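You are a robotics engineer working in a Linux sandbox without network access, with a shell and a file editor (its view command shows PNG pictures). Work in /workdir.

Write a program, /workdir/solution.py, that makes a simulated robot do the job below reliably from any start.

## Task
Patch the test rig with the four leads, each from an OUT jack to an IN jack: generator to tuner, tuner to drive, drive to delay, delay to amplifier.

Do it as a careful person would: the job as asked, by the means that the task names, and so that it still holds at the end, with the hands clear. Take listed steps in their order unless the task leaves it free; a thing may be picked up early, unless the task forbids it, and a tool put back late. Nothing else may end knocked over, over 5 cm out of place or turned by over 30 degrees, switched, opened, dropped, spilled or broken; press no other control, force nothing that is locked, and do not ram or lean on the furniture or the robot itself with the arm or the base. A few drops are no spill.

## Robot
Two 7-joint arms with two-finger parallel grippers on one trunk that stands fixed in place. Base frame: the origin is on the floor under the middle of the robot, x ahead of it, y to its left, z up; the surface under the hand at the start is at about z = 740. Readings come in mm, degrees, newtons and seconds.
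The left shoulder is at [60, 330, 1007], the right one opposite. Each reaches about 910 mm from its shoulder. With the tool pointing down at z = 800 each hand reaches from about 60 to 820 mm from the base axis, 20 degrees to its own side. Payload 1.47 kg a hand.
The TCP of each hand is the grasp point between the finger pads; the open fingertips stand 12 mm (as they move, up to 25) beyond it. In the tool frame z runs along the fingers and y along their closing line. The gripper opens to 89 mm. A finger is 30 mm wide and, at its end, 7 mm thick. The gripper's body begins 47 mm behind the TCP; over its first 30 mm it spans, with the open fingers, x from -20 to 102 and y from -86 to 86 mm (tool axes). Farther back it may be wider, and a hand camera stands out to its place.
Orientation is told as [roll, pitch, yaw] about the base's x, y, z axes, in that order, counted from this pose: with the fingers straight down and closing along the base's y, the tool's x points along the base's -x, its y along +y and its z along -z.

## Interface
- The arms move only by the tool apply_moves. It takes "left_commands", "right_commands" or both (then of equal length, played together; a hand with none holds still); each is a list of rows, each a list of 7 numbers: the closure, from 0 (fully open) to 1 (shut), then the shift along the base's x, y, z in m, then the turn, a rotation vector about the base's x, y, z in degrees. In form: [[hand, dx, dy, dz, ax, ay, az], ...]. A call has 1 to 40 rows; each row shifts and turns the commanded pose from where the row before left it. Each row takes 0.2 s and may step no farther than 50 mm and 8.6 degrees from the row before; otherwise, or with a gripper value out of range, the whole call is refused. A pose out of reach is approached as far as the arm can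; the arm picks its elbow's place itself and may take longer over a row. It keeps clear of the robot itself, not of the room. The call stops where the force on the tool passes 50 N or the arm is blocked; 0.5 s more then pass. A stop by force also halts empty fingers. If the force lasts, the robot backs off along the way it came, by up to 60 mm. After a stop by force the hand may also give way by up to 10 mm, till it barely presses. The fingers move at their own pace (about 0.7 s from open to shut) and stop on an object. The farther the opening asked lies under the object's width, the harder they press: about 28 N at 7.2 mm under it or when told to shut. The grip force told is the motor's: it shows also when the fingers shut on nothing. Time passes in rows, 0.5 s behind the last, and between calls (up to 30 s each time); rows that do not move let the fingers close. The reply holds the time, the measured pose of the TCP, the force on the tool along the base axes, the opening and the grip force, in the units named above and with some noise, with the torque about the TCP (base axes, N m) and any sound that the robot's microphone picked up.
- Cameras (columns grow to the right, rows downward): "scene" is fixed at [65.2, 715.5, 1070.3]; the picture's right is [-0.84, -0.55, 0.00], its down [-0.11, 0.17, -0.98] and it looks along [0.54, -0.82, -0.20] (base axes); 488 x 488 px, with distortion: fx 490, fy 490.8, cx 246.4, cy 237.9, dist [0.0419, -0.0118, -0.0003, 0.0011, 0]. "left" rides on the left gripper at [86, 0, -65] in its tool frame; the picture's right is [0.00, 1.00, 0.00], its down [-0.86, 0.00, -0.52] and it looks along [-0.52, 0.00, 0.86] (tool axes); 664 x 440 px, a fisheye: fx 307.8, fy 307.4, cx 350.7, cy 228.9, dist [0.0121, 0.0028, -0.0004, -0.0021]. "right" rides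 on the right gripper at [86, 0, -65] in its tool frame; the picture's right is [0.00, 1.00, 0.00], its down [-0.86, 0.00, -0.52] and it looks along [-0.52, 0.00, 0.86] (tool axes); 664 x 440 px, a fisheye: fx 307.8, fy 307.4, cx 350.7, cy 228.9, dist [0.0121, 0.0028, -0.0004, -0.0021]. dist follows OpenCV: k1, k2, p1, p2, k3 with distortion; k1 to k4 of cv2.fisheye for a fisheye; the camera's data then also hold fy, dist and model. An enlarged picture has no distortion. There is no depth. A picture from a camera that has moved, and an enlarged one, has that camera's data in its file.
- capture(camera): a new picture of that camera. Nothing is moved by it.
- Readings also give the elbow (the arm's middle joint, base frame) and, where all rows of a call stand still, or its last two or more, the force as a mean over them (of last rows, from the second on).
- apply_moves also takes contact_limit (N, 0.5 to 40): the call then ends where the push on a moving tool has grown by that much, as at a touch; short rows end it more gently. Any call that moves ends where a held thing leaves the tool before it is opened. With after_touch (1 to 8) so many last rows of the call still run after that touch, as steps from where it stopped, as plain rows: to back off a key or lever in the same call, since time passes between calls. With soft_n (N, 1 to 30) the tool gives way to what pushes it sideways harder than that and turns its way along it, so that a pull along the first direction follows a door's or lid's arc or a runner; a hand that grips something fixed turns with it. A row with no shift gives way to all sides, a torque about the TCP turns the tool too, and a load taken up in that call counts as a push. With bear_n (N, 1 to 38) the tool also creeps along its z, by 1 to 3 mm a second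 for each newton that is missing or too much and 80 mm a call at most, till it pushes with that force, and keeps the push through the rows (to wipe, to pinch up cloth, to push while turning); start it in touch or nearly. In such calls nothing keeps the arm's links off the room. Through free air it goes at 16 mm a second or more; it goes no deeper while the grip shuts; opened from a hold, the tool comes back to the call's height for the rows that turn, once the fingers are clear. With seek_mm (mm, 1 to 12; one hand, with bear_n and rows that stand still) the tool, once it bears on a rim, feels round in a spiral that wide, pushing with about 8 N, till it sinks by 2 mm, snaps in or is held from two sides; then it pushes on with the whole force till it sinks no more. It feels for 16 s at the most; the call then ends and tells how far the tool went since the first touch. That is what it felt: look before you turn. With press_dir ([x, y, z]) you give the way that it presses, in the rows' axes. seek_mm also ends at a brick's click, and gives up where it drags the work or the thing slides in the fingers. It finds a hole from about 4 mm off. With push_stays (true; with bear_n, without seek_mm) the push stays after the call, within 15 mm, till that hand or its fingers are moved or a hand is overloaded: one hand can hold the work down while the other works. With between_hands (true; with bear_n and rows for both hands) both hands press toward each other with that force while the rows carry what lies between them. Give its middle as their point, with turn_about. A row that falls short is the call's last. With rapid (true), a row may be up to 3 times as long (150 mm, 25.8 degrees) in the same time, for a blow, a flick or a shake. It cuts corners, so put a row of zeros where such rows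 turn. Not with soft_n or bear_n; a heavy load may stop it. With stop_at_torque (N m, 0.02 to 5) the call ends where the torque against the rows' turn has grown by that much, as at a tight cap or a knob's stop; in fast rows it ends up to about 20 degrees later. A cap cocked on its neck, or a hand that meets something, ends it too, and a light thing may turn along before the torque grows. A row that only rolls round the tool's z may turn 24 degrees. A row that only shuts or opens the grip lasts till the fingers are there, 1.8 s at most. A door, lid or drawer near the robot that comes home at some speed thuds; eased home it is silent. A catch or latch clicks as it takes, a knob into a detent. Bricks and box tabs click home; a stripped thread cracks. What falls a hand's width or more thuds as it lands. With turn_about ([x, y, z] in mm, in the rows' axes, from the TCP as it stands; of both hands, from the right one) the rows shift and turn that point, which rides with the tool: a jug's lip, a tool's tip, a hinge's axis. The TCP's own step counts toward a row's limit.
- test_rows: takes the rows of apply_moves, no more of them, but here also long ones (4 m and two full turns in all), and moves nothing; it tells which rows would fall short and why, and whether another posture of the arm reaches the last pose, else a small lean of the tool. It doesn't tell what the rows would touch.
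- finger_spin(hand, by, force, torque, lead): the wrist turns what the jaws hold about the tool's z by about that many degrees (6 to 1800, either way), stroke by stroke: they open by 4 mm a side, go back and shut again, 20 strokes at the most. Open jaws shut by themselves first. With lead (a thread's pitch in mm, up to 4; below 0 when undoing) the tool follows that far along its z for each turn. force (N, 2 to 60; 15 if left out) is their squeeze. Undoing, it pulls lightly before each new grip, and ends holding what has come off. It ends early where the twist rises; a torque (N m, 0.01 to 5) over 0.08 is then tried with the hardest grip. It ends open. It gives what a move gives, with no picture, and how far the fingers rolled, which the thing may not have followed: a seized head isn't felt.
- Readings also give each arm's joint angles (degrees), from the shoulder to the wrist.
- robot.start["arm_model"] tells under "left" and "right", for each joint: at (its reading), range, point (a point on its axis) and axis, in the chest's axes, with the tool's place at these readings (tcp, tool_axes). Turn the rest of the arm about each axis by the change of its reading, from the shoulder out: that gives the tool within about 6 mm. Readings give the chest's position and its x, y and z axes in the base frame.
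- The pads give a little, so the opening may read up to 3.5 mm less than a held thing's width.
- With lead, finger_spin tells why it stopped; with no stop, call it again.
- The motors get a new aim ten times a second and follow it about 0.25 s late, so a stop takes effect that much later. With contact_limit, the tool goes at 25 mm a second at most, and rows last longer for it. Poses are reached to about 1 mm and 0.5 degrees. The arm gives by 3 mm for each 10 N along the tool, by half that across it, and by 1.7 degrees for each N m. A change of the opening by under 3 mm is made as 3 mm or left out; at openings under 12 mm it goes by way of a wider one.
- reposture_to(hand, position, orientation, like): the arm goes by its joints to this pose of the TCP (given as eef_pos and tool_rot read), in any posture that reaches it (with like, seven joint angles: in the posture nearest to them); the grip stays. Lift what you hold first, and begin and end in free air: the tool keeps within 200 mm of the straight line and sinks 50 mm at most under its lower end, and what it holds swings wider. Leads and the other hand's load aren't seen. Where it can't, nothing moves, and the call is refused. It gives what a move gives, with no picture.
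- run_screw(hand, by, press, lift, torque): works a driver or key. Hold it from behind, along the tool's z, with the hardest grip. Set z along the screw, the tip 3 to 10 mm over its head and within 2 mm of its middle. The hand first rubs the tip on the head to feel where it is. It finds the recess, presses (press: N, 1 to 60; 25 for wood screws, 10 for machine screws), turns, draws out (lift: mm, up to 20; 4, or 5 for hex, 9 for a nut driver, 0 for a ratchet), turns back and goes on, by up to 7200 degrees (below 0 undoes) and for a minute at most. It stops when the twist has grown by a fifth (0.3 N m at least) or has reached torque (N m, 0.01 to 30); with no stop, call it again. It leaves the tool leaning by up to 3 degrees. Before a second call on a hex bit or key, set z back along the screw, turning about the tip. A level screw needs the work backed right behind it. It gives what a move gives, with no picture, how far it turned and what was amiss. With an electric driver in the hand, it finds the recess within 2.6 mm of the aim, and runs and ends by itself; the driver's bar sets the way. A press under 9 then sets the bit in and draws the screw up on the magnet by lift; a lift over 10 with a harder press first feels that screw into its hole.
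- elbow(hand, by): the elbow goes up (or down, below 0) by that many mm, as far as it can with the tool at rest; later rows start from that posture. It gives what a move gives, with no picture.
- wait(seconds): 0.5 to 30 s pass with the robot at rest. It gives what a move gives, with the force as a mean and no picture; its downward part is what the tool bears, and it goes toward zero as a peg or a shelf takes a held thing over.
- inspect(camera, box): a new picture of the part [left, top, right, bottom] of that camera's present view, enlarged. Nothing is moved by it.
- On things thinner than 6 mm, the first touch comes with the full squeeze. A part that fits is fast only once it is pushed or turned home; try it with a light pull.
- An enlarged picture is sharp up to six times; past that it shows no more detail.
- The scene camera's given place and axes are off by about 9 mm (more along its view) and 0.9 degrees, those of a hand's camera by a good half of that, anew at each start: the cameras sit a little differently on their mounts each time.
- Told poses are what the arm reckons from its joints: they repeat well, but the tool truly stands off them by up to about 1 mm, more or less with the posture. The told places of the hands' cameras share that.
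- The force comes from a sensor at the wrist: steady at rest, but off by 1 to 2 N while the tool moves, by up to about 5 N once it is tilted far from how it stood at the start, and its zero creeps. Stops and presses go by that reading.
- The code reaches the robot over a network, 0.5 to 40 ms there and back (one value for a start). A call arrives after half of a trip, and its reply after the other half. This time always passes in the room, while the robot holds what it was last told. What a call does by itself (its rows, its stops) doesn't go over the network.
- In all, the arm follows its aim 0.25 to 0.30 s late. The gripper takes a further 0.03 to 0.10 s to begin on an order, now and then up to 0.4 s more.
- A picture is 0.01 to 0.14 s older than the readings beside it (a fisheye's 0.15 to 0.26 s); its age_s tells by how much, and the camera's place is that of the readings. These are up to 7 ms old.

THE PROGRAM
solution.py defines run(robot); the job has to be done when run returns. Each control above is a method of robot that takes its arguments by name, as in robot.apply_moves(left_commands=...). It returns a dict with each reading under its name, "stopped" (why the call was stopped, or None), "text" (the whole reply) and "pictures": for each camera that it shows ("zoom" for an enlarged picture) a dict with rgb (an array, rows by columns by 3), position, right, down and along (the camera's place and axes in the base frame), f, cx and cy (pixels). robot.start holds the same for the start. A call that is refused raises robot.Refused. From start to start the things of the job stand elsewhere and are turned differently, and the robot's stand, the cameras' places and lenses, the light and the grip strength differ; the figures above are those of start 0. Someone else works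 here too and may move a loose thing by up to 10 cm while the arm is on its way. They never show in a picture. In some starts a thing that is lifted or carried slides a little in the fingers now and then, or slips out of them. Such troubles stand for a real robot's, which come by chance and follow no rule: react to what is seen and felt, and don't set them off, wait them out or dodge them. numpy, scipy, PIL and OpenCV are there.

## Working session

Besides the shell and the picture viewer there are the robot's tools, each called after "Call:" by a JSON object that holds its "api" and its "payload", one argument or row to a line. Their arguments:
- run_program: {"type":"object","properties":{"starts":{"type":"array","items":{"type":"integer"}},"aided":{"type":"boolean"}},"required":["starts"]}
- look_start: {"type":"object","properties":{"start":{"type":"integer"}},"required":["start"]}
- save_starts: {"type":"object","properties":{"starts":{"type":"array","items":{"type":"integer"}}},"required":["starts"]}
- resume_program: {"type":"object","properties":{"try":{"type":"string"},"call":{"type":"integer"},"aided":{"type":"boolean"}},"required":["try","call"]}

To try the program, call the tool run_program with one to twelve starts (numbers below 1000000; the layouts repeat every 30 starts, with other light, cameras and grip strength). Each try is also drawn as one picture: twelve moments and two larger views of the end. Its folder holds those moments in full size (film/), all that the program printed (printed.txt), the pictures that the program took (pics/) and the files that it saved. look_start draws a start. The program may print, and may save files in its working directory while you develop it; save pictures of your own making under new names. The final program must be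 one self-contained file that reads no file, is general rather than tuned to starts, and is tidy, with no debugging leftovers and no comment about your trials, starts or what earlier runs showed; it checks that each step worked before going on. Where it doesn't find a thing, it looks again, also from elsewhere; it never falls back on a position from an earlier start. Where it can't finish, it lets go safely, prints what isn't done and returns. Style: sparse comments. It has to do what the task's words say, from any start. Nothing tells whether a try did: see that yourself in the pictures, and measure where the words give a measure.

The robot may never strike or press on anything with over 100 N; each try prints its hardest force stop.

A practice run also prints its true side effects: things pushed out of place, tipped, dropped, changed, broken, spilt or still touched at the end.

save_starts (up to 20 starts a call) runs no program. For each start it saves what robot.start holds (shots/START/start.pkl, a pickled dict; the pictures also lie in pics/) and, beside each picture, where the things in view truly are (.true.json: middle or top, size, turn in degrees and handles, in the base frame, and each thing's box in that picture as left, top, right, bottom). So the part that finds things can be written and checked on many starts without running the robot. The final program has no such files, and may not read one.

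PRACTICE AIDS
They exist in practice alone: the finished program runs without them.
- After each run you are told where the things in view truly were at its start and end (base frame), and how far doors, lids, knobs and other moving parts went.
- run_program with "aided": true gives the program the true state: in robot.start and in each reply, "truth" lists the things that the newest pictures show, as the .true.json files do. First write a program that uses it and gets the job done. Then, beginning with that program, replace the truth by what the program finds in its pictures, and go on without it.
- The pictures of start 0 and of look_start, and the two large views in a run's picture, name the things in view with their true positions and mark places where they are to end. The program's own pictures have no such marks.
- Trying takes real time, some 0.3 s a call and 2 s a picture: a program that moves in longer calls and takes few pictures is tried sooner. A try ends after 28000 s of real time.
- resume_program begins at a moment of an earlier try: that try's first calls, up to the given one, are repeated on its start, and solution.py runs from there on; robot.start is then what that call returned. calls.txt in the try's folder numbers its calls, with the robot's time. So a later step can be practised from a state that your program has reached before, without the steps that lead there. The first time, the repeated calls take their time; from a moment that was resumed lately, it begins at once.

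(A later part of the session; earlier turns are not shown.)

View /workdir/dev/v.png

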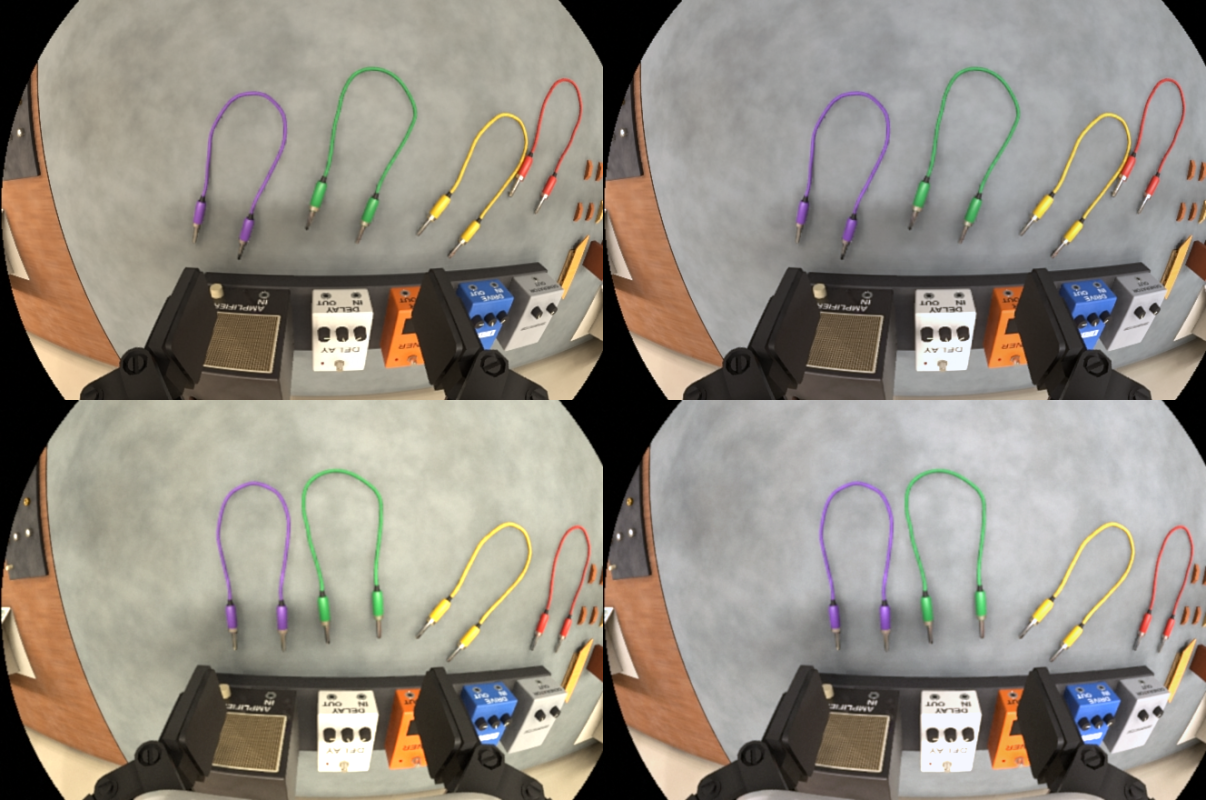

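```bash
cd /workdir && cat build.sh && wc -l src/*.py && cat src/a_core.py
```

```text
#!/bin/sh
# build.sh [final]
cd /workdir
python3 -c "
import glob
open('solution.py','w').write('\n\n\n'.join(open(f).read().strip('\n') for f in sorted(glob.glob('src/[a-e]_*.py')))+'\n')"
if [ "$1" != final ]; then cat dev/hooks.py >> solution.py; fi
python3 -m pyflakes solution.py 2>/dev/null; python3 -c "import solution"
  299 src/a_core.py
  226 src/b_rig.py
  148 src/c_plugs.py
   58 src/d_held.py
  472 src/e_job.py
 1203 total
"""Patches the test rig: generator > tuner > drive > delay > amplifier."""
import itertools
from dataclasses import dataclass, replace

import cv2
import numpy as np
from scipy import ndimage
from scipy.optimize import least_squares, linear_sum_assignment
from scipy.spatial.distance import cdist
from scipy.spatial.transform import Rotation

CHAIN = ("generator", "tuner", "drive", "delay", "amplifier")
# Each lead's hue, how far that may be off, and its saturation.
COLOURS = {"red": (3, 11, 0.74), "yellow": (47, 12, 0.76), "green": (132, 30, 0.58), "purple": (272, 28, 0.51)}
UP = np.array([0.0, 0.0, 1.0])
BENCH = 740.0

# Sizes in mm. Places on a plug are counted from its middle toward its tip.
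JACK_HEIGHT, JACK_PITCH, HOLE_RADIUS, BOARD_DEPTH = 48.0, 40.0, 3.5, 15.0
PEDAL_HEIGHT, AMPLIFIER_HEIGHT = 95.0, 215.0
PLUG_RADIUS, PIN_RADIUS, CONE_RADIUS, CABLE_RADIUS = 6.9, 3.15, 3.8, 2.3
PLUG_TIP, PLUG_SHOULDER, BARREL_FRONT, GRASP_AT, BARREL_REAR, PLUG_TAIL = 38.0, 8.0, 2.5, -12.0, -29.5, -38.0

# The gripper and its camera, in the tool frame.
TOOL_DOWN = np.diag([-1.0, 1.0, -1.0])
FULL_OPENING, FINGER_HALF_WIDTH, FINGER_LENGTH = 89.0, 15.0, 25.2
FINGER_CORNER = np.array([15.0, 51.8, 10.5])
CAMERA_PLACE = np.array([86.0, 0.0, -65.0])
CAMERA_AXES = np.array([[0.0, -0.8557, -0.5175], [1.0, 0.0, 0.0], [0.0, -0.5175, 0.8557]])
HOME_POSTURE = [-85.0, 45.0, 110.0, 105.0, -42.0, 95.0, -150.0]
PITCH, STEEP_PITCH = -10.0, -22.0
CLEAR_HEIGHT, FREE_HEIGHT, HOVER = BENCH + 140, BENCH + 260, 60.0
GRIPPER_CORNERS = np.array([(x, side * y, z) for side in (-1, 1) for x, y, z in (
    (-15, 18, 25), (15, 18, 25), (-20, 70, -47), (102, 70, -47), (-56, 35, -85), (102, 50, -85))], float)
PLUG_OPENING, CABLE_OPENING, RELEASE_OPENING, FINGER_ROOM, OVER_CABLES = 20.0, 14.0, 26.0, 8.0, 4.8
LEAD_SPAN, ENTERED, DEEPEST = 230.0, 9.0, 36.0

# Forces in N, and how the arm is let give way to a side load, in mm per N and degrees per N m.
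SNAG_FORCE, CARRY_FORCE, PUSH_FORCE = 5.0, 8.0, 36.0
GIVE, TURN_GIVE = np.array([0.0, 0.15, 0.3]), 1.7

# How far a plug may be off a first guess: along, across and up in mm, to the side and up in degrees.
LYING = np.array([5.0, 5.0, 0.05, 8.0, 0.1])
SEATED = np.array([6.0, 1.5, 0.1, 2.0, 0.3])
HELD = np.array([1.0, 0.6, 0.5, 1.5, 0.7])
SLIPPED = np.array([3.0, 0.7, 2.5, 2.0, 5.0])


class Setback(Exception):
    """A step did not work; it can be tried again."""


def unit(v):
    return v / np.linalg.norm(v, axis=-1, keepdims=True)


def heading(yaw, rise=0.0):
    a, b = np.radians([yaw, rise])
    return np.array([np.cos(a) * np.cos(b), np.sin(a) * np.cos(b), np.sin(b)])


def wrap(angle):
    return (angle + 180.0) % 360.0 - 180.0


def tool_axes(angles):
    return Rotation.from_euler("xyz", angles, degrees=True).as_matrix() @ TOOL_DOWN


def disc(radius):
    span = np.arange(-int(radius), int(radius) + 1)
    return (np.hypot(span[:, None], span[None]) <= radius).astype(np.uint8)


def balanced(picture):
    """The picture without the colour cast of light and camera, judged by what is nearly grey in it."""
    pixels = picture["rgb"][::4, ::4].reshape(-1, 3).astype(np.float32)
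    top = pixels.max(1)
    grey = pixels[(pixels.min(1) > 0.6 * top) & (top > 30) & (top < 235)]
    cast = np.median(grey / grey.mean(1, keepdims=True), 0) if len(grey) > 50 else 1.0
    return dict(picture, rgb=np.clip(picture["rgb"] / cast + 0.5, 0, 255).astype(np.uint8))


class View:
    """A picture with its camera. The mount is the camera's true shift and turn on the hand."""

    def __init__(self, picture, mount=None):
        self.picture = picture
        self.rgb = picture.get("rgb")
        self.f = np.array([picture["f"], picture.get("fy", picture["f"])])
        self.centre = np.array([picture["cx"], picture["cy"]])
        self.fisheye = picture["dist"] if picture.get("model") == "fisheye" else None
        self.position = np.array(picture["position"], float)
        self.axes = np.stack([picture["right"], picture["down"], picture["along"]], 1)
        if mount is not None:
            self.position = self.position + self.axes @ mount[:3]
            self.axes = self.axes @ Rotation.from_rotvec(mount[3:], degrees=True).as_matrix()

    def _bend(self, angle):
        return np.polyval([*self.fisheye[::-1], 1.0], angle ** 2)

    def project(self, points):
        local = (np.asarray(points, float) - self.position) @ self.axes
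        if self.fisheye is None:
            scale = 1.0 / np.maximum(local[..., 2], 1e-3)
        else:
            radius = np.hypot(local[..., 0], local[..., 1]) + 1e-9
            angle = np.arctan2(radius, local[..., 2])
            scale = angle * self._bend(angle) / radius
        return local[..., :2] * scale[..., None] * self.f + self.centre

    def ray(self, pixels):
        flat = (np.asarray(pixels, float) - self.centre) / self.f
        depth = np.ones(flat.shape[:-1])
        if self.fisheye is not None:
            angle = radius = np.linalg.norm(flat, axis=-1) + 1e-9
            for _ in range(6):
                angle = radius / self._bend(angle)
            depth = radius / np.tan(angle)
        return unit(np.concatenate([flat, depth[..., None]], -1) @ self.axes.T)

    def hit(self, pixels, point, normal):
        ray = self.ray(pixels)
        return self.position + ray * ((point - self.position) @ normal / (ray @ normal))[..., None]

    def shows(self, points):
        pixels = self.project(points)
        return np.all((pixels >= 1) & (pixels <= np.array(self.rgb.shape[1::-1]) - 2), -1)

    def sample(self, image, points):
        """The image's values at a two-dimensional array of points."""
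        pixels = self.project(points).astype(np.float32)
        return cv2.remap(image, pixels, None, cv2.INTER_LINEAR, borderMode=cv2.BORDER_REPLICATE)

    def mm_per_pixel(self, point):
        return np.linalg.norm(point - self.position) / self.f[0]


class Hand:
    def __init__(self, robot, name):
        self.robot, self.name = robot, name
        self.side = 1 if name == "left" else -1
        self.reply = robot.start
        self.lens = robot.start["pictures"][name]
        self.opening = FULL_OPENING
        self.mount = np.zeros(6)
        self.rig = None
        self.snapped = self.tangled = False

    def reading(self, what):
        return np.array(self.reply[f"{self.name}_{what}"], float)

    @property
    def position(self):
        return self.reading("eef_pos")

    @property
    def angles(self):
        roll, pitch, yaw = self.reading("tool_rot")
        return np.array([roll, pitch, self.unwound(yaw)])

    @property
    def axes(self):
        return tool_axes(self.angles)

    @property
    def width(self):
        return float(self.reading("grip_width"))

    @property
    def load(self):
        return np.array([self.reading("force"), self.reading("wrist_torque")])

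    def unwound(self, yaw):
        """The wrist turns far one way and little the other; this is the yaw within its range."""
        return wrap(yaw - 105 * self.side) + 105 * self.side

    def rows(self, path, step=45.0, turn=8.0):
        closure = 1.0 - self.opening / FULL_OPENING
        rows, place, angles = [], self.position, self.angles
        for goal, goal_angles in path:
            goal_angles = angles if goal_angles is None else np.array(goal_angles, float)
            count = int(max(np.linalg.norm(goal - place) / step, np.abs(goal_angles - angles).sum() / turn)) + 1
            frames = [tool_axes(a) for a in np.linspace(angles, goal_angles, count + 1)]
            for before, after in zip(frames, frames[1:]):
                spin = Rotation.from_matrix(after @ before.T).as_rotvec(degrees=True)
                rows.append([closure, *((goal - place) / count / 1000).tolist(), *spin.tolist()])
            place, angles = np.array(goal, float), goal_angles
        return rows

    def still(self, count):
        return [[1.0 - self.opening / FULL_OPENING] + [0.0] * 6] * count

    def play(self, rows, **options):
        """Plays the rows; tells whether they ran to their end."""
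        for first in range(0, len(rows), 40):
            try:
                self.reply = self.robot.apply_moves(**{f"{self.name}_commands": rows[first:first + 40]}, **options)
            except self.robot.Refused as refusal:
                raise Setback(f"a move was refused: {refusal}") from refusal
            self.snapped |= any(line.startswith("heard") and "snap" in line for line in self.reply["text"].splitlines())
            if self.reply["stopped"]:
                self.tangled |= "passed its limit" in self.reply["stopped"]
                return False
        return True

    def nudge(self, shift, turn=(0.0, 0.0, 0.0)):
        """One small step from the commanded pose, and a rest to read the load."""
        closure = self.still(1)[0][0]
        return self.play([[closure, *(shift / 1000).tolist(), *np.clip(turn, -2, 2).tolist()]] + self.still(3))

    def follow(self, path, step=45.0, **options):
        """Goes through poses (place, angles or None) where nothing should be in the way."""
        place, angles = path[-1]
        for poses in (path, path[-1:]):
            if not self.play(self.rows(poses, step) + self.still(2), **options):
                break
            turned = 0.0 if angles is None else np.abs(self.angles - angles).max()
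            if np.linalg.norm(self.position - place) < 3 and turned < 2:
                return
        raise Setback(f"the {self.name} hand did not get to {np.round(place)}: {self.reply['stopped'] or 'out of reach'}")

    def move(self, place, angles=None, step=45.0, **options):
        self.follow([(np.array(place, float), angles)], step, **options)

    def feel(self, place, limit, step=2.5):
        """Moves slowly toward the place; tells whether it touched something."""
        return not self.play(self.rows([(place, None)], step), contact_limit=limit)

    def insist(self, place, within):
        """Feels toward the place, more firmly each time that it is stopped farther off than within."""
        for limit in (3, 8, 20):
            if not self.feel(place, limit, 3.0) or np.linalg.norm(self.position - place) < within:
                return

    def reaches(self, path):
        rows = self.rows(path, 150.0, 45.0)
        return len(rows) <= 40 and "fall short" not in self.robot.test_rows(**{f"{self.name}_commands": rows})["text"]

    def set_opening(self, opening):
        self.opening = opening
        self.play(self.still(4))

    def nominal_picture(self, place, axes):
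        right, down, along = (axes @ CAMERA_AXES).T
        return dict(self.lens, position=place + axes @ CAMERA_PLACE, right=right, down=down, along=along)

    def look(self):
        return View(balanced(self.robot.capture(camera=self.name)["pictures"][self.name]), self.mount)

    def zoom(self, point, half):
        """An enlarged picture round the point; half is half its width in pixels of the plain picture."""
        pixel = View(self.nominal_picture(self.position, self.axes), self.mount).project(point)
        u, v = np.clip(pixel, half, np.array(self.lens["rgb"].shape[1::-1]) - 1 - half).astype(int).tolist()
        reply = self.robot.inspect(camera=self.name, box=[u - half, v - half, u + half, v + half])
        return View(balanced(reply["pictures"]["zoom"]), self.mount)

    def slacken(self):
        """Follows the pull of a taut cable, so that it drops off the fingers."""
        self.play(self.still(3))
        pull = self.load[0] * [1, 1, 0]
        if np.linalg.norm(pull) > 2.5:
            place = self.position + 20 * unit(pull)
            if self.rig is None or self.rig.distance(place) > min(60, self.rig.distance(self.position)):
                self.feel(place, CARRY_FORCE, 5.0)

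    def rise(self):
        """Feels straight up; farther, and giving way, where a cable may be clinging to the fingers."""
        for _ in range(8):
            if self.tangled:
                self.slacken()
            place = np.array([*self.position[:2], FREE_HEIGHT if self.tangled else CLEAR_HEIGHT])
            self.tangled = self.position[2] < place[2] - 5 and self.feel(place, SNAG_FORCE, 5.0)
            if not self.tangled:
                return
        raise Setback(f"the {self.name} hand is caught on something")

    def travel(self, place, angles):
        """Goes to a pose by way of a height that is clear of the plugs and pedals."""
        self.rise()
        over = [(np.array([*place[:2], CLEAR_HEIGHT]), angles)] if place[2] < CLEAR_HEIGHT else []
        self.follow(over + [(np.array(place, float), angles)])

    def park(self):
        """Goes aside, in a posture with the elbow out, which leaves the wrist free to turn both ways."""
        place = np.array([500.0, 380.0 * self.side, BENCH + 320])
        if np.linalg.norm(self.position - place) > 15:
            self.rise()
            self.play(self.rows([(place, (0, 0, 0))]) + self.still(2))
            if self.tangled:
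                raise Setback(f"the {self.name} hand is caught on something")
        if np.linalg.norm(self.position - place) > 15 or np.abs(self.reading("joint angles") - HOME_POSTURE).max() > 35:
            try:
                self.reply = self.robot.reposture_to(hand=self.name, position=place.tolist(), orientation=[0, 0, 0],
                                                     like=HOME_POSTURE)
            except self.robot.Refused as refusal:
                raise Setback(f"the {self.name} arm cannot get aside: {refusal}") from refusal
```

```bash
cd /workdir && cat dev/wbtest.py && cat dev/hue.py && cat src/c_plugs.py
```

```text
import sys,glob,json,os,pickle; sys.path.insert(0,'/workdir/dev'); os.chdir('/workdir'); os.environ['OMP_NUM_THREADS']='1'
from dbg import *
from multiprocessing import Pool
cv2.setNumThreads(1)
OLD={"red": (2, 11, 0.74), "yellow": (50, 12, 0.76), "green": (134, 30, 0.59), "purple": (272, 28, 0.5)}; NEW=dict(COLOURS)
MODES={'old':None,'wb':(1,1,1),'warm':(1.1,1,0.88),'cool':(0.88,1,1.1),'dark':(0.6,0.6,0.6),'bright':(1.4,1.4,1.4)}
def pic(e,m):
    COLOURS.update(OLD if m=='old' else NEW)
    if m=='old': return e['pic']
    return balanced(dict(e['pic'],rgb=np.clip(e['pic']['rgb']*np.array(MODES[m]),0,255).astype(np.uint8)))
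def one(run):
    d=load(run); out=[]; L=d['log']; rs=np.random.default_rng(0)
    for m in MODES:
        for e in [e for e in L if e['tag']=='take_plug'][:8]:
            v=View(pic(e,m),d['mount'][e['hand']]); c=v.hit(np.array(v.rgb.shape[1::-1])/2,747*UP,UP)
            T=[t for t in e['truth'] if t['name'].endswith(' plug') and t['centre'][2]<750]
            if not T: continue
            t=min(T,key=lambda t:np.linalg.norm(np.array(t['centre'])-c)); tc=np.array(t['centre']); 
            if np.linalg.norm(tc-c)>25: continue
            y=min((t['yaw']+90,t['yaw']-90),key=lambda y:abs(wrap(y-np.degrees(np.arctan2(*(tc-c)[1::-1])))))
            p,f=fit_plug([v],Plug(t['name'].split()[0],np.r_[tc[:2]+[1.5,-1],746.9],heading(y+3)),LYING,6.0)
            out.append((m,'take',run,e['n'],f.mean(),(p.centre-tc)@p.direction,(p.centre-tc)@p.across))
        for e in [e for e in L if e['tag']=='gap'][-8:]:
            v=View(pic(e,m),d['mount'][e['hand']]); rig=Rig(*d['rig'][e['hand']]); c=v.hit(np.array(v.rgb.shape[1::-1])/2,rig.z*UP,UP)
            t=min([t for t in e['truth'] if t['name'].endswith(' plug') and t['centre'][2]>780],key=lambda t:abs(t['centre'][1]-c[1]))
            p,f=fit_plug([v],Plug(t['name'].split()[0],rig.at(t['centre'][1])-8*rig.normal,rig.normal),SEATED)
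            out.append((m,'gap',run,e['n'],f.mean(),rig.distance(p.at(8.0)),0))
        for e in [e for e in L if e['tag']=='overview'][:2]:
            b=Bench(View(pic(e,m),d['mount'][e['hand']]),Rig(*d['rig'][e['hand']])); F=[(p,s) for c in COLOURS for p,s in b.plugs(c)]
            T=[t for t in e['truth'] if t['name'].endswith(' plug')]
            near=lambda p,t:p.colour in t['name'] and np.linalg.norm(p.centre-t['centre'])<14
            for t in T:
                if abs(t['centre'][1]-b.view.position[1])<170: out.append((m,'over',run,e['n'],max([s for p,s in F if near(p,t)]+[0]),0,0))
            out.append((m,'false',run,e['n'],sum(not any(near(p,t) for t in T) for p,s in F),0,0))
        for e in [e for e in L if e['tag']=='see_fingers'][:4]:
            v=View(pic(e,m)); k=[x for x in L if x['tag']=='see_fingers' and x['hand']==e['hand']].index(e)
            r=finger_corner(v,1 if k%2 else -1); out.append((m,'finger',run,e['n'],r is not None,*(r if r is not None else (np.nan,np.nan))))
        seat=sorted(t['centre'][1] for t in {(t['name'],round(t['centre'][1]/8)):t for e in L if e['tag']=='gap' for t in e['truth'] if t['name'].endswith(' plug') and t['centre'][2]>780}.values()); top=seat[-1]
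        for nm,y in (('drive',130),('drive',90),('tuner',22),('tuner',-18),('delay',-86),('delay',-126)):
            y=y+top-220; e=min([e for e in L if e['tag']=='sweep_rig'],key=lambda e:abs(e['pic']['position'][1]-y)+0.3*e['pic']['position'][2]); rig=Rig(*d['rig'][e['hand']])
            paint,w=read_face(View(pic(e,m),d['mount'][e['hand']]),rig.at(y),rig.normal); out.append((m,nm,run,e['n'],paint[0]/paint.sum(),paint[2]/paint.sum(),w))
    return out
if __name__=='__main__':
    runs=[os.path.basename(p) for k in('024','036','039') for p in glob.glob(f'runs/{k}_*')]
    R=sum(Pool(os.cpu_count()).map(one,runs),[]); pickle.dump(R,open('dev/wb.pkl','wb'))
    np.set_printoptions(precision=2,suppress=True,linewidth=200)
    for k in('take','gap','over','false','finger','drive','tuner','delay'):
        for m in MODES:
            A=np.array([r[4:] for r in R if r[:2]==(m,k)],float)
            print(f'{k:7}{m:7}{len(A):4} mean {A[:,0].mean():.3f}',np.percentile(A[:,0],[0,2,50,100]),*([np.nanpercentile(A[:,i],[0,2,50,98,100]) for i in(1,2)] if k in('take','gap','drive','tuner','delay') else []))
import sys,glob,json,os,pickle; sys.path.insert(0,'/workdir/dev'); os.chdir('/workdir')
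from dbg import *
from multiprocessing import Pool
def neutral(rgb):
    px=rgb[::4,::4].reshape(-1,3).astype(np.float32); v=px.max(1); s=1-px.min(1)/(v+1e-3)
    g=px[(s<0.4)&(v>45)&(v<235)]
    return np.median(g/g.mean(1,keepdims=True),0)
def hs(c):
    h,s,v=cv2.cvtColor(np.float32(c).reshape(1,1,3),cv2.COLOR_RGB2HSV)[0,0]; return h,s
def one(run):
    d=load(run); out=[]
    for e in d['log']:
        if e['tag'] not in('take_plug','gap','study','overview') or not e['truth']: continue
        v=View(e['pic'],d['mount'][e['hand']]); w=neutral(e['pic']['rgb'])
        for t in e['truth']:
            if not t['name'].endswith(' plug'): continue
            c=np.array(t['centre']); di=heading(t['yaw']+90)
            if c[2]>770: di=heading(0)
            pts=np.array([[c+a*di+b*np.cross(UP,di)+4*UP for a in range(-20,-3,3)] for b in(-2,0,2)])
            if not v.shows(pts).all(): continue
            col=np.median(v.sample(e['pic']['rgb'],pts).reshape(-1,3),0)
            out.append((run,e['hand'],e['tag'],t['name'].split()[0],*hs(col),*hs(col/w),*w,col.max()))
    return out
if __name__=='__main__':
    runs=[os.path.basename(p) for k in('020','024','030','036','039') for p in glob.glob(f'runs/{k}_*')]
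    R=sum(Pool(4).map(one,runs),[]); pickle.dump(R,open('dev/hue.pkl','wb')); print(len(R))
@dataclass(eq=False)
class Plug:
    colour: str
    centre: np.ndarray
    direction: np.ndarray

    @property
    def yaw(self):
        return np.degrees(np.arctan2(self.direction[1], self.direction[0]))

    @property
    def across(self):
        return unit(np.cross(UP, self.direction))

    def at(self, along, across=0.0):
        return self.centre + np.multiply.outer(along, self.direction) + np.multiply.outer(across, self.across)

    def moved(self, x):
        """Shifted along, across and up by x[:3] and turned to the side and up by x[3:], about the grasp."""
        up = np.cross(self.direction, self.across)
        grasp = self.at(GRASP_AT + x[0], x[1]) + x[2] * up
        direction = unit(self.direction + np.tan(np.radians(x[3])) * self.across + np.tan(np.radians(x[4])) * up)
        return Plug(self.colour, grasp - GRASP_AT * direction, direction)

    def outline(self, eye):
        """The barrel's sides, front rim and rear rim as strokes, running clockwise as the eye sees them."""
        side = unit(np.cross(eye - self.centre, self.direction))
        top = np.cross(self.direction, side)
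        along, arc = np.linspace(-24, 1, 14), np.radians(np.linspace(-65, 65, 14))[:, None]
        rim = np.cos(arc) * top - np.sin(arc) * side
        return np.array([self.at(along) + PLUG_RADIUS * side, self.at(BARREL_FRONT) + PLUG_RADIUS * rim,
                         self.at(along[::-1]) - PLUG_RADIUS * side, self.at(BARREL_REAR) + CONE_RADIUS * rim[::-1]])


def tint(rgb, colour=None):
    """How strongly each pixel shows a lead's colour, or any colour, from 0 to 1."""
    hue, saturation, value = cv2.split(cv2.cvtColor(rgb.astype(np.float32), cv2.COLOR_RGB2HSV))
    middle, spread, full = COLOURS.get(colour, (0, 999, 0.65))
    strength = np.clip(2 * saturation / full * value / (value + 6) - 0.65, 0, 1)
    return strength * np.clip(2.5 - 2 * np.abs(wrap(hue - middle)) / spread, 0, 1)


def fit_plug(views, guess, spread, reach=4.0):
    """Fits the barrel's outline to its colour's edges. Spread is how far each of the five
    freedoms of Plug.moved may be off. Gives the plug and the share of each stroke that fits."""
    images = [tint(cv2.GaussianBlur(view.rgb, (0, 0), 1.0), guess.colour) for view in views]
    x = np.zeros(5)
    for search in (reach, reach / 2, 1.5, 1.0):
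        steps, edges = np.arange(-search, search + 0.01, 0.1), []
        for view, image in zip(views, images):
            mm = view.mm_per_pixel(guess.centre)
            pixels = view.project(guess.moved(x).outline(view.position))
            normals = unit(np.gradient(pixels, axis=1)[..., ::-1] * [1, -1]).reshape(-1, 2) / mm
            lines = pixels.reshape(-1, 1, 2) + normals[:, None] * steps[:, None]
            index, slope = edge_index(-cv2.remap(image, lines.astype(np.float32), None, cv2.INTER_LINEAR), 2)
            edges.append((view, lines[:, 0] + 0.1 * index[:, None] * normals, normals * mm * mm, slope > 0.025))

        def misses(x):
            plug = guess.moved(x)
            return np.concatenate([
                np.where(clear, ((view.project(plug.outline(view.position)).reshape(-1, 2) - found) * normals).sum(1), 9)
                for view, found, normals, clear in edges])

        scale = 0.15 * search
        x = least_squares(lambda x: np.r_[np.sign(misses(x)) * np.sqrt(np.log1p((misses(x) / scale) ** 2)), x / spread],
                          x, diff_step=1e-3, x_scale=spread, max_nfev=15).x
    return guess.moved(x), (np.abs(misses(x)) < 0.5).reshape(len(views), 4, -1).mean(2)


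class Bench:
    """One picture laid flat on the bench at the height of a lying plug, a millimetre to a cell."""

    def __init__(self, view, rig):
        self.view, self.rig = view, rig
        self.origin = np.array([230.0, view.position[1] - 400, BENCH + PLUG_RADIUS])
        cells = self.origin + np.dstack([*np.indices((480, 800)), np.zeros((480, 800))])
        self.seen = view.shows(cells) & (rig.distance(cells) > BOARD_DEPTH)
        self.rgb = view.sample(cv2.GaussianBlur(view.rgb, (0, 0), 0.3 / view.mm_per_pixel(cells[240, 400]) + 0.01), cells)
        self.tints = {colour: tint(self.rgb, colour) * self.seen for colour in COLOURS}

    def read(self, image, points):
        cells = np.moveaxis((np.asarray(points) - self.origin)[..., :2], -1, 0)
        return ndimage.map_coordinates(image, cells, order=1, output=np.float32)

    def plugs(self, colour):
        """The loose plugs of a colour with their scores, best first."""
        own = self.tints[colour]
        value = self.rgb.max(2).astype(np.float32)
        dark = np.clip(2.2 - 3 * value / (cv2.medianBlur(self.rgb.max(2), 41) + 1.0), 0, 1)
        cells = 2 * np.argwhere(cv2.blur(own, (11, 11))[::2, ::2] > 0.6)
        if not len(cells):
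            return []
        middles = self.origin + np.c_[cells, np.zeros(len(cells))]
        parts = [(own, 1.0, range(-23, 2, 4), (-5, -4, 4, 5)), (own, -0.4, range(-23, 2, 6), (-10, 10)),
                 (own, -0.3, (7, 12, 17), (-3, 0, 3)), (own, -0.2, (-35, -33), (-4, 0, 4)),
                 (own, 0.25, (-42, -45, -48), (0,)), (dark, 0.25, (-35, -33), (-1, 1)), (dark, -0.15, (5, 7), (-4, 0, 4))]
        yaws = np.arange(-180, 180, 5.0)
        scores = np.zeros((len(yaws), len(middles)))
        for row, yaw in zip(scores, yaws):
            model = Plug(colour, -GRASP_AT * heading(yaw), heading(yaw))
            for image, weight, along, across in parts:
                spots = model.at(*np.reshape(np.meshgrid(along, across), (2, -1)))
                row += weight * self.read(image, middles[:, None] + spots).mean(1)
        found = []
        while scores.max() > 0.65 and len(found) < 4:
            k, i = np.unravel_index(scores.argmax(), scores.shape)
            plug = Plug(colour, middles[i] - GRASP_AT * heading(yaws[k]), heading(yaws[k]))
            found.append((plug, scores[k, i]))
            offsets = middles - middles[i]
            scores[:, (np.abs(offsets @ plug.direction) < 26) & (np.abs(offsets @ plug.across) < 11)] = 0
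        return found

    def cable(self, plug):
        """Points on the cable behind a plug, 4 mm apart. Where it is covered, it is sought farther on."""
        points, yaw, turns = [plug.at(PLUG_TAIL)], plug.yaw + 180, np.arange(-30, 31, 3)
        while len(points) < 50:
            ways = np.array([heading(yaw + turn) for turn in turns])
            ahead = self.read(self.tints[plug.colour], points[-1] + ways[:, None] * np.arange(4, 32)[:, None])
            near, far = ahead[:, :11].mean(1), ahead[:, 11:].mean(1)
            support = near if near.max() > 0.3 else far
            if support.max() < 0.2 or np.linalg.norm(points[-1] - plug.at(GRASP_AT)) < min(4 * len(points), 40):
                break
            yaw += np.average(turns, weights=support ** 6)
            points.append(points[-1] + 4 * heading(yaw))
        return np.array(points)

    def clutter(self, plug, others):
        """Points of all that lies or hangs near the plug, its own cable aside. Those of plugs are the higher ones."""
        cells = 2 * np.argwhere((tint(self.rgb) * self.seen)[::2, ::2] > 0.5)
        points = self.origin + np.c_[cells, np.zeros(len(cells))]
        foreign = sum(self.tints[c] for c in COLOURS if c != plug.colour)[tuple(cells.T)] > 0.5
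        own = ((cdist(points, plug.at(np.arange(-34, PLUG_TIP, 2.0))).min(1) < 11)
               | (cdist(points, self.cable(plug)).min(1) < 6.5))
        along = np.arange(PLUG_TAIL, PLUG_TIP, 2.0)
        girth = np.where((along > BARREL_REAR) & (along < PLUG_SHOULDER), PLUG_RADIUS + 3, 3)
        bodies = [other.at(along, side * girth) + PLUG_RADIUS * UP for other in others for side in (-1, 1)
                  if other.colour != plug.colour or np.linalg.norm(other.centre - plug.centre) > 12]
        points = np.concatenate([points[foreign | ~own], *bodies])
        return points[np.linalg.norm(points - plug.centre, axis=1) < 230]


def room(clutter, point, yaw, half_length=FINGER_HALF_WIDTH + 2):
    """How far to either side of a stretch on the bench nothing lies."""
    offsets = clutter - point
    beside = np.abs(offsets @ heading(yaw)) < half_length
    return np.abs(offsets[beside] @ heading(yaw + 90)).min(initial=40.0)
```

```bash
cd /workdir && cat src/b_rig.py src/d_held.py
```

```text
def edge_index(profiles, sigma):
    """Where each row rises most steeply, to a fraction of a sample, and how steeply."""
    slope = ndimage.gaussian_filter1d(profiles, sigma, axis=1, order=1, mode="nearest")
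    rows, best = np.arange(len(slope)), slope[:, 1:-1].argmax(1) + 1
    before, peak, after = slope[rows, best - 1], slope[rows, best], slope[rows, best + 1]
    return best + np.clip(0.5 * (before - after) / (before - 2 * peak + after - 1e-9), -1, 1), peak


def finger_corner(view, side):
    """The pixel of the outer corner of a fingertip that stands dark against the bench."""
    grey = cv2.GaussianBlur(view.rgb.max(2).astype(np.float32), (0, 0), 1.2)
    _, dark = cv2.threshold((40 * np.log(grey + 10)).astype(np.uint8), 0, 1, cv2.THRESH_BINARY_INV + cv2.THRESH_OTSU)
    mm = view.f[0] / 110
    count, labels, stats, _ = cv2.connectedComponentsWithStats(cv2.morphologyEx(dark, cv2.MORPH_OPEN, disc(0.7 * mm)))
    if count < 2:
        return None
    best = 1 + stats[1:, cv2.CC_STAT_AREA].argmax()
    finger, top = labels == best, stats[best, cv2.CC_STAT_TOP]
    if not 12 < top < len(grey) - 8 * mm:
        return None
    end = np.flatnonzero(finger[top + 8])
    rows = np.arange(int(top + 1.5 * mm), int(top + 7 * mm))
    outer = np.array([np.flatnonzero(finger[v])[0 if side < 0 else -1] if finger[v].any() else 0 for v in rows])
    if not 3.5 * mm < len(end) < 10 * mm or outer.min() < 12 or outer.max() > grey.shape[1] - 12:
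        return None
    columns = np.arange(int(end.mean() - 1.5 * mm), int(end.mean() + 1.5 * mm))
    v = top - 10 + np.median(edge_index(-grey[top - 10:top + 10, columns].T, 1.5)[0])
    across = outer[:, None] + side * (np.arange(20) - 10)
    edge = outer + side * (edge_index(grey[rows[:, None], across], 1.5)[0] - 10)
    line = least_squares(lambda x: x[0] + x[1] * (rows - v) - edge, [edge[0], 0.6 * side], loss="cauchy", f_scale=0.5)
    return np.array([line.x[0], v]) if 0.4 < side * line.x[1] < 0.9 else None


def ring_score(patch, mm):
    """High where a dark spot of a hole's size has a brighter ring all round; mm is pixels per mm."""
    image = np.log(patch + 15)
    dy, dx = np.mgrid[-int(6 * mm):int(6 * mm) + 1, -int(6 * mm):int(6 * mm) + 1] / mm
    band = (np.hypot(dx, dy) > 4.2) & (np.hypot(dx, dy) < 5.6)
    sectors = [band & (np.cos(np.arctan2(dy, dx) - k * np.pi / 4) > 0.92) for k in range(8)]
    ring = np.min([cv2.filter2D(image, -1, (s / s.sum()).astype(np.float32)) for s in sectors], 0)
    return cv2.GaussianBlur(ring - cv2.dilate(image, disc(1.9 * mm)), (0, 0), 0.5 * mm)


def fit_hole(view, centre, normal, most=0.15):
    """Fits a circle to the hole's rim in the plane through centre; gives its middle, or None."""
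    grey, across = view.rgb.astype(np.float32).mean(2), np.cross(UP, normal)
    angles = np.linspace(0, 2 * np.pi, 72, endpoint=False)
    spokes = np.cos(angles)[:, None] * across + np.sin(angles)[:, None] * UP
    radius = HOLE_RADIUS
    for _ in range(3):
        radii = np.arange(0.5 * radius, 1.45 * radius, 0.04)
        profiles = view.sample(grey, centre + spokes[:, None] * radii[:, None])
        rim = radii[0] + 0.04 * edge_index(np.log(profiles + 15), 3)[0]
        fit = least_squares(lambda x: x[0] * np.cos(angles) + x[1] * np.sin(angles) + x[2] - rim,
                            [0, 0, radius], loss="cauchy", f_scale=0.1)
        centre, radius = centre + fit.x[0] * across + fit.x[1] * UP, fit.x[2]
        if not 2.6 < radius < 4.5:
            return None
    return centre if np.median(np.abs(fit.fun)) < most else None


def find_holes(view, face_x):
    """The jacks in the picture, as points at a jack's height."""
    normal = np.array([1.0, 0.0, 0.0])
    ys, zs = np.meshgrid(view.position[1] + np.arange(-220, 220, 0.5), BENCH + JACK_HEIGHT + np.arange(-30, 30, 0.5))
    grid = np.stack([np.full_like(ys, face_x), ys, zs], -1)
    score = ring_score(view.sample(view.rgb.astype(np.float32).mean(2), grid), 2)
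    score *= ndimage.binary_erosion(view.shows(grid), iterations=13)
    peaks = grid[(score == ndimage.maximum_filter(score, 21)) & (score > 0.2)]
    holes = [fit_hole(view, peak, normal) for peak in peaks]
    return [view.hit(view.project(h), (BENCH + JACK_HEIGHT) * UP, UP) for h in holes if h is not None]


@dataclass
class Rig:
    """The line of the jacks, as one hand sees it."""
    x: float
    slope: float
    z: float

    @property
    def normal(self):
        return unit(np.array([1.0, -self.slope, 0.0]))

    @property
    def yaw(self):
        return -np.degrees(np.arctan(self.slope))

    def at(self, y):
        return np.array([self.x + self.slope * y, y, self.z])

    def distance(self, points):
        return (self.at(0.0) - points) @ self.normal


@dataclass(eq=False)
class Jack:
    """Colour is that of the plug in it; gap_limit the widest gap that may be read if that plug is home."""
    name: str
    y: float
    colour: str = None
    home: bool = False
    gap_limit: float = -np.inf


def group_by_y(sightings, gap=14.0):
    groups = []
    for sighting in sorted(sightings, key=lambda s: s[1][1]):
        if groups and sighting[1][1] - groups[-1][-1][1][1] < gap:
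            groups[-1].append(sighting)
        else:
            groups.append([sighting])
    return groups


def calibrate(hand, corners, sightings):
    """Solves for the camera's mount and the line of the jacks from fingertips and jacks seen."""
    groups = group_by_y(sightings)
    seen = [(k, view.picture, view.project(hole)) for k, group in enumerate(groups) for view, hole in group]

    def errors(x):
        mount, rig, ys = x[:6], Rig(x[6], x[7] / 100, x[8]), x[9:]
        out = [mount[:3] / 8, mount[3:] / 0.4, [x[7] / 0.15, (rig.z - BENCH - JACK_HEIGHT) / 3]]
        for picture, pixel, side in corners:
            view, corner = View(picture, mount), FINGER_CORNER * [1, side, 1]
            out.append((view.project(corner) - pixel) * view.mm_per_pixel(corner) / 0.1)
        for k, picture, pixel in seen:
            view, jack = View(picture, mount), rig.at(ys[k])
            out.append((view.project(jack) - pixel) * view.mm_per_pixel(jack) / 0.2)
        return np.concatenate(out)

    first = [*hand.mount, np.median([s[1][0] for s in sightings]), 0, BENCH + JACK_HEIGHT, *[g[0][1][1] for g in groups]]
    x = least_squares(errors, first, loss="soft_l1").x
    hand.mount, hand.rig = x[:6], Rig(x[6], x[7] / 100, x[8])


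def see_fingers(hand):
    """Finds the fingertips in the hand's own camera, which fixes where that camera sits."""
    hand.opening = FULL_OPENING
    for place, pitch in (([350, 200, 120], 5), ([300, 120, 140], 12), ([330, 280, 150], 8), ([480, 200, 260], -50)):
        hand.move([place[0], place[1] * hand.side, BENCH + place[2]], (0, pitch, 0))
        corners = []
        for side in (-1, 1):
            view = hand.zoom(hand.position + hand.axes @ (FINGER_CORNER * [1, side, 1]), 55)
            in_tool = hand.nominal_picture(np.zeros(3), np.eye(3))
            picture = dict(view.picture, **{key: in_tool[key] for key in ("position", "right", "down", "along")})
            corners.append((picture, finger_corner(view, side), side))
        if all(pixel is not None for _, pixel, _ in corners):
            fit = least_squares(lambda t: np.concatenate([
                View(picture, np.r_[t, 0, 0, 0]).project(FINGER_CORNER * [1, side, 1]) - pixel
                for picture, pixel, side in corners]), np.zeros(3))
            if np.abs(fit.fun).max() < 30 and np.linalg.norm(fit.x) < 30:
                hand.mount = np.r_[fit.x, 0, 0, 0]
                return corners
    raise Setback(f"the {hand.name} camera did not find its fingertips")


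def sweep_rig(hand, shift):
    """Pictures of the rig's front from a few places; gives (view, jack) pairs."""
    views = []
    for x, y, z in ((480, 130, 215), (560, 0, 140), (560, 120, 150), (560, 240, 140)):
        place = np.array([x + shift[0], (y + shift[1]) * hand.side, BENCH + z + shift[2]])
        hand.move(place, (0, -35, 0))
        views.append(hand.zoom(place + 100 * hand.axes @ CAMERA_AXES[:, 2] + hand.axes @ CAMERA_PLACE, 165))
    rough = [hole[0] for view in views for hole in find_holes(view, views[1].position[0] + 250)]
    if len(rough) < 3:
        return []
    face_x = np.median(rough)
    return [(view, hole) for view in views for hole in find_holes(view, face_x) if abs(hole[0] - face_x) < 25]


def read_face(view, jack, normal):
    """The paint round a jack and the width of the word above it."""
    rgb, across = view.rgb.astype(np.float32), np.cross(UP, normal)
    spots = np.array([[(y, z) for y in (-11, -9.5, 9.5, 11)] for z in (-4, -2, 0, 2, 4)], float)
    paint = np.median(view.sample(rgb, jack + spots[..., :1] * across + spots[..., 1:] * UP).reshape(-1, 3), 0)
    ys, zs = np.meshgrid(np.arange(-13, 13, 0.25), np.arange(11, 17, 0.25))
    ink = np.abs(view.sample(rgb, jack + ys[..., None] * across + zs[..., None] * UP) - paint).sum(2)
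    columns = np.flatnonzero((ink > 0.55 * np.percentile(ink, 97)).mean(0) > 0.12)
    return paint, 0.25 * np.ptp(columns) if len(columns) else 0.0


def name_jacks(found):
    """From (y, paint, word width) of each jack to {(device, "IN" or "OUT"): y}."""
    jacks = {}
    for y, paint, word in found:
        red, _, blue = paint / paint.sum()
        partner = [w for other, _, w in found if abs(abs(other - y) - JACK_PITCH) < 5]
        way = "OUT" if word > (partner[0] if partner else 18.0) else "IN"
        if not partner:
            device = "generator" if way == "OUT" else "amplifier"
        else:
            device = "tuner" if red > 0.5 else "drive" if blue > 0.45 else "delay"
        if (device, way) in jacks:
            return {}
        jacks[device, way] = y
    return jacks


def survey(hands):
    """Calibrates both cameras and gives the four links as pairs of jacks, OUT and IN."""
    corners, sightings = {}, {hand: [] for hand in hands}
    for shift in ((0, 0, 0), (10, 60, 25), (-40, 130, 10), (20, -30, 50)):
        for hand in hands:
            if hand not in corners:
                corners[hand] = see_fingers(hand)
            sightings[hand] += sweep_rig(hand, shift)
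            hand.park()
        everything = []
        for hand in hands:
            if len(sightings[hand]) >= 5:
                calibrate(hand, corners[hand], sightings[hand])
                for old, hole in sightings[hand]:
                    view = View(old.picture, hand.mount)
                    jack = view.hit(old.project(hole), hand.rig.at(0.0), hand.rig.normal)
                    if abs(jack[2] - hand.rig.z) < 2:
                        everything.append((view, jack, hand.rig.normal))
        found = []
        for group in group_by_y(everything):
            squarest = min(group, key=lambda s: abs(s[0].position[1] - s[1][1]) + 0.3 * (s[0].position[2] - s[1][2]))
            found.append((np.median([s[1][1] for s in group]), *read_face(*squarest)))
        jacks = name_jacks(found)
        wanted = [((a, "OUT"), (b, "IN")) for a, b in zip(CHAIN, CHAIN[1:])]
        if all(hand.rig for hand in hands) and all(end in jacks for link in wanted for end in link):
            return [[Jack(" ".join(end), jacks[end]) for end in link] for link in wanted]
    raise Setback("the jacks were not all found")
def held_outline():
    """Strokes of a plug's edges as seen from behind and above: along, across and up in mm."""
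    def arc(along, radius, span=60):
        angles = np.radians(np.linspace(-span, span, 10))
        return np.c_[np.full(10, along), radius * np.sin(angles), radius * np.cos(angles)]

    def sides(first, last):
        return [np.linspace([first[0], side * first[1], 0], [last[0], side * last[1], 0], 10) for side in (-1, 1)]

    return np.array([arc(PLUG_TAIL, CABLE_RADIUS), arc(BARREL_REAR, CONE_RADIUS), arc(BARREL_FRONT, PLUG_RADIUS),
                     arc(PLUG_SHOULDER, PLUG_RADIUS), arc(PLUG_TIP - 1, 2.6, 50),
                     *sides((-37, 3.0), (-31, 3.7)), *sides((-29, 5.2), (-26, 6.6)),
                     *sides((22, PIN_RADIUS), (35, PIN_RADIUS))])


def match_outline(view, guess, spread):
    """Searches for the pose near the guess whose outline lies best on edges; gives it with its score."""
    mm = view.mm_per_pixel(guess.centre)
    frame = np.array([guess.direction, guess.across, np.cross(guess.direction, guess.across)])
    model = held_outline() - [GRASP_AT, 0, 0]

    def drawn(poses):
        turns = Rotation.from_euler("yz", poses[:, [4, 3]] * [-1, 1], degrees=True).as_matrix()
        points = model.reshape(-1, 3) @ turns.transpose(0, 2, 1) + poses[:, None, :3]
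        return view.project(guess.at(GRASP_AT) + points @ frame)

    pixels = drawn(np.zeros((1, 5)))
    normals = unit(np.gradient(pixels.reshape(len(model), -1, 2), axis=1).reshape(-1, 2)[:, ::-1] * [-1, 1])
    bins = np.round(np.arctan2(normals[:, 1], normals[:, 0]) * 8 / np.pi).astype(int) % 8
    shifts = mm * ((drawn(np.eye(5)) - pixels) * normals).sum(2)
    image = cv2.GaussianBlur(np.log(view.rgb.astype(np.float32) + 20), (0, 0), 0.15 / mm)
    dv, du = np.gradient(image, mm, axis=(0, 1))
    slopes = [np.linalg.norm(du * np.cos(a) + dv * np.sin(a), axis=2) for a in np.arange(8) * np.pi / 8]
    edges = [(slope / (slope + 0.6)).astype(np.float32) for slope in slopes]
    random = np.random.default_rng(0)
    poses = random.normal(size=(int(1500 * spread[4]) + 2000, 5)) * spread
    for blur, keep in ((0.45, 400), (0.35, 150), (0.25, 60), (0.15, 30), (0.1, 20), (0.07, 10)):
        maps = np.array([cv2.GaussianBlur(edge, (0, 0), blur / mm) for edge in edges])
        u, v = np.moveaxis(np.clip(drawn(poses).round().astype(int), 0, np.array(image.shape[1::-1]) - 1), -1, 0)
        scores = maps[bins, v, u].mean(1) - 0.004 * ((poses / spread) ** 2).sum(1)
        best = poses[np.argsort(-scores)[:keep]]
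        steps = np.linalg.inv(5 * shifts @ shifts.T / len(bins) / blur ** 2 + np.diag(9 / spread ** 2))
        copies = np.repeat(best, 3000 // keep, 0)
        poses = np.r_[best, copies + random.multivariate_normal(np.zeros(5), steps, len(copies))]
    return guess.moved(best.mean(0)), scores.max()


def see_held(hand, held, view):
    """How the plug really sits in the fingers, in the tool frame."""
    place, axes = hand.position, hand.axes
    guess = Plug(held.colour, place + axes @ held.centre, axes @ held.direction)
    (firm, firm_score), (slid, slid_score) = (match_outline(view, guess, spread) for spread in (HELD, SLIPPED))
    if hand.width < 10 or max(firm_score, slid_score) < 0.36:
        raise Setback(f"the {held.colour} plug does not sit right in the fingers")
    plug = slid if slid_score > firm_score + 0.06 else firm
    return Plug(held.colour, axes.T @ (plug.centre - place), axes.T @ plug.direction)
```

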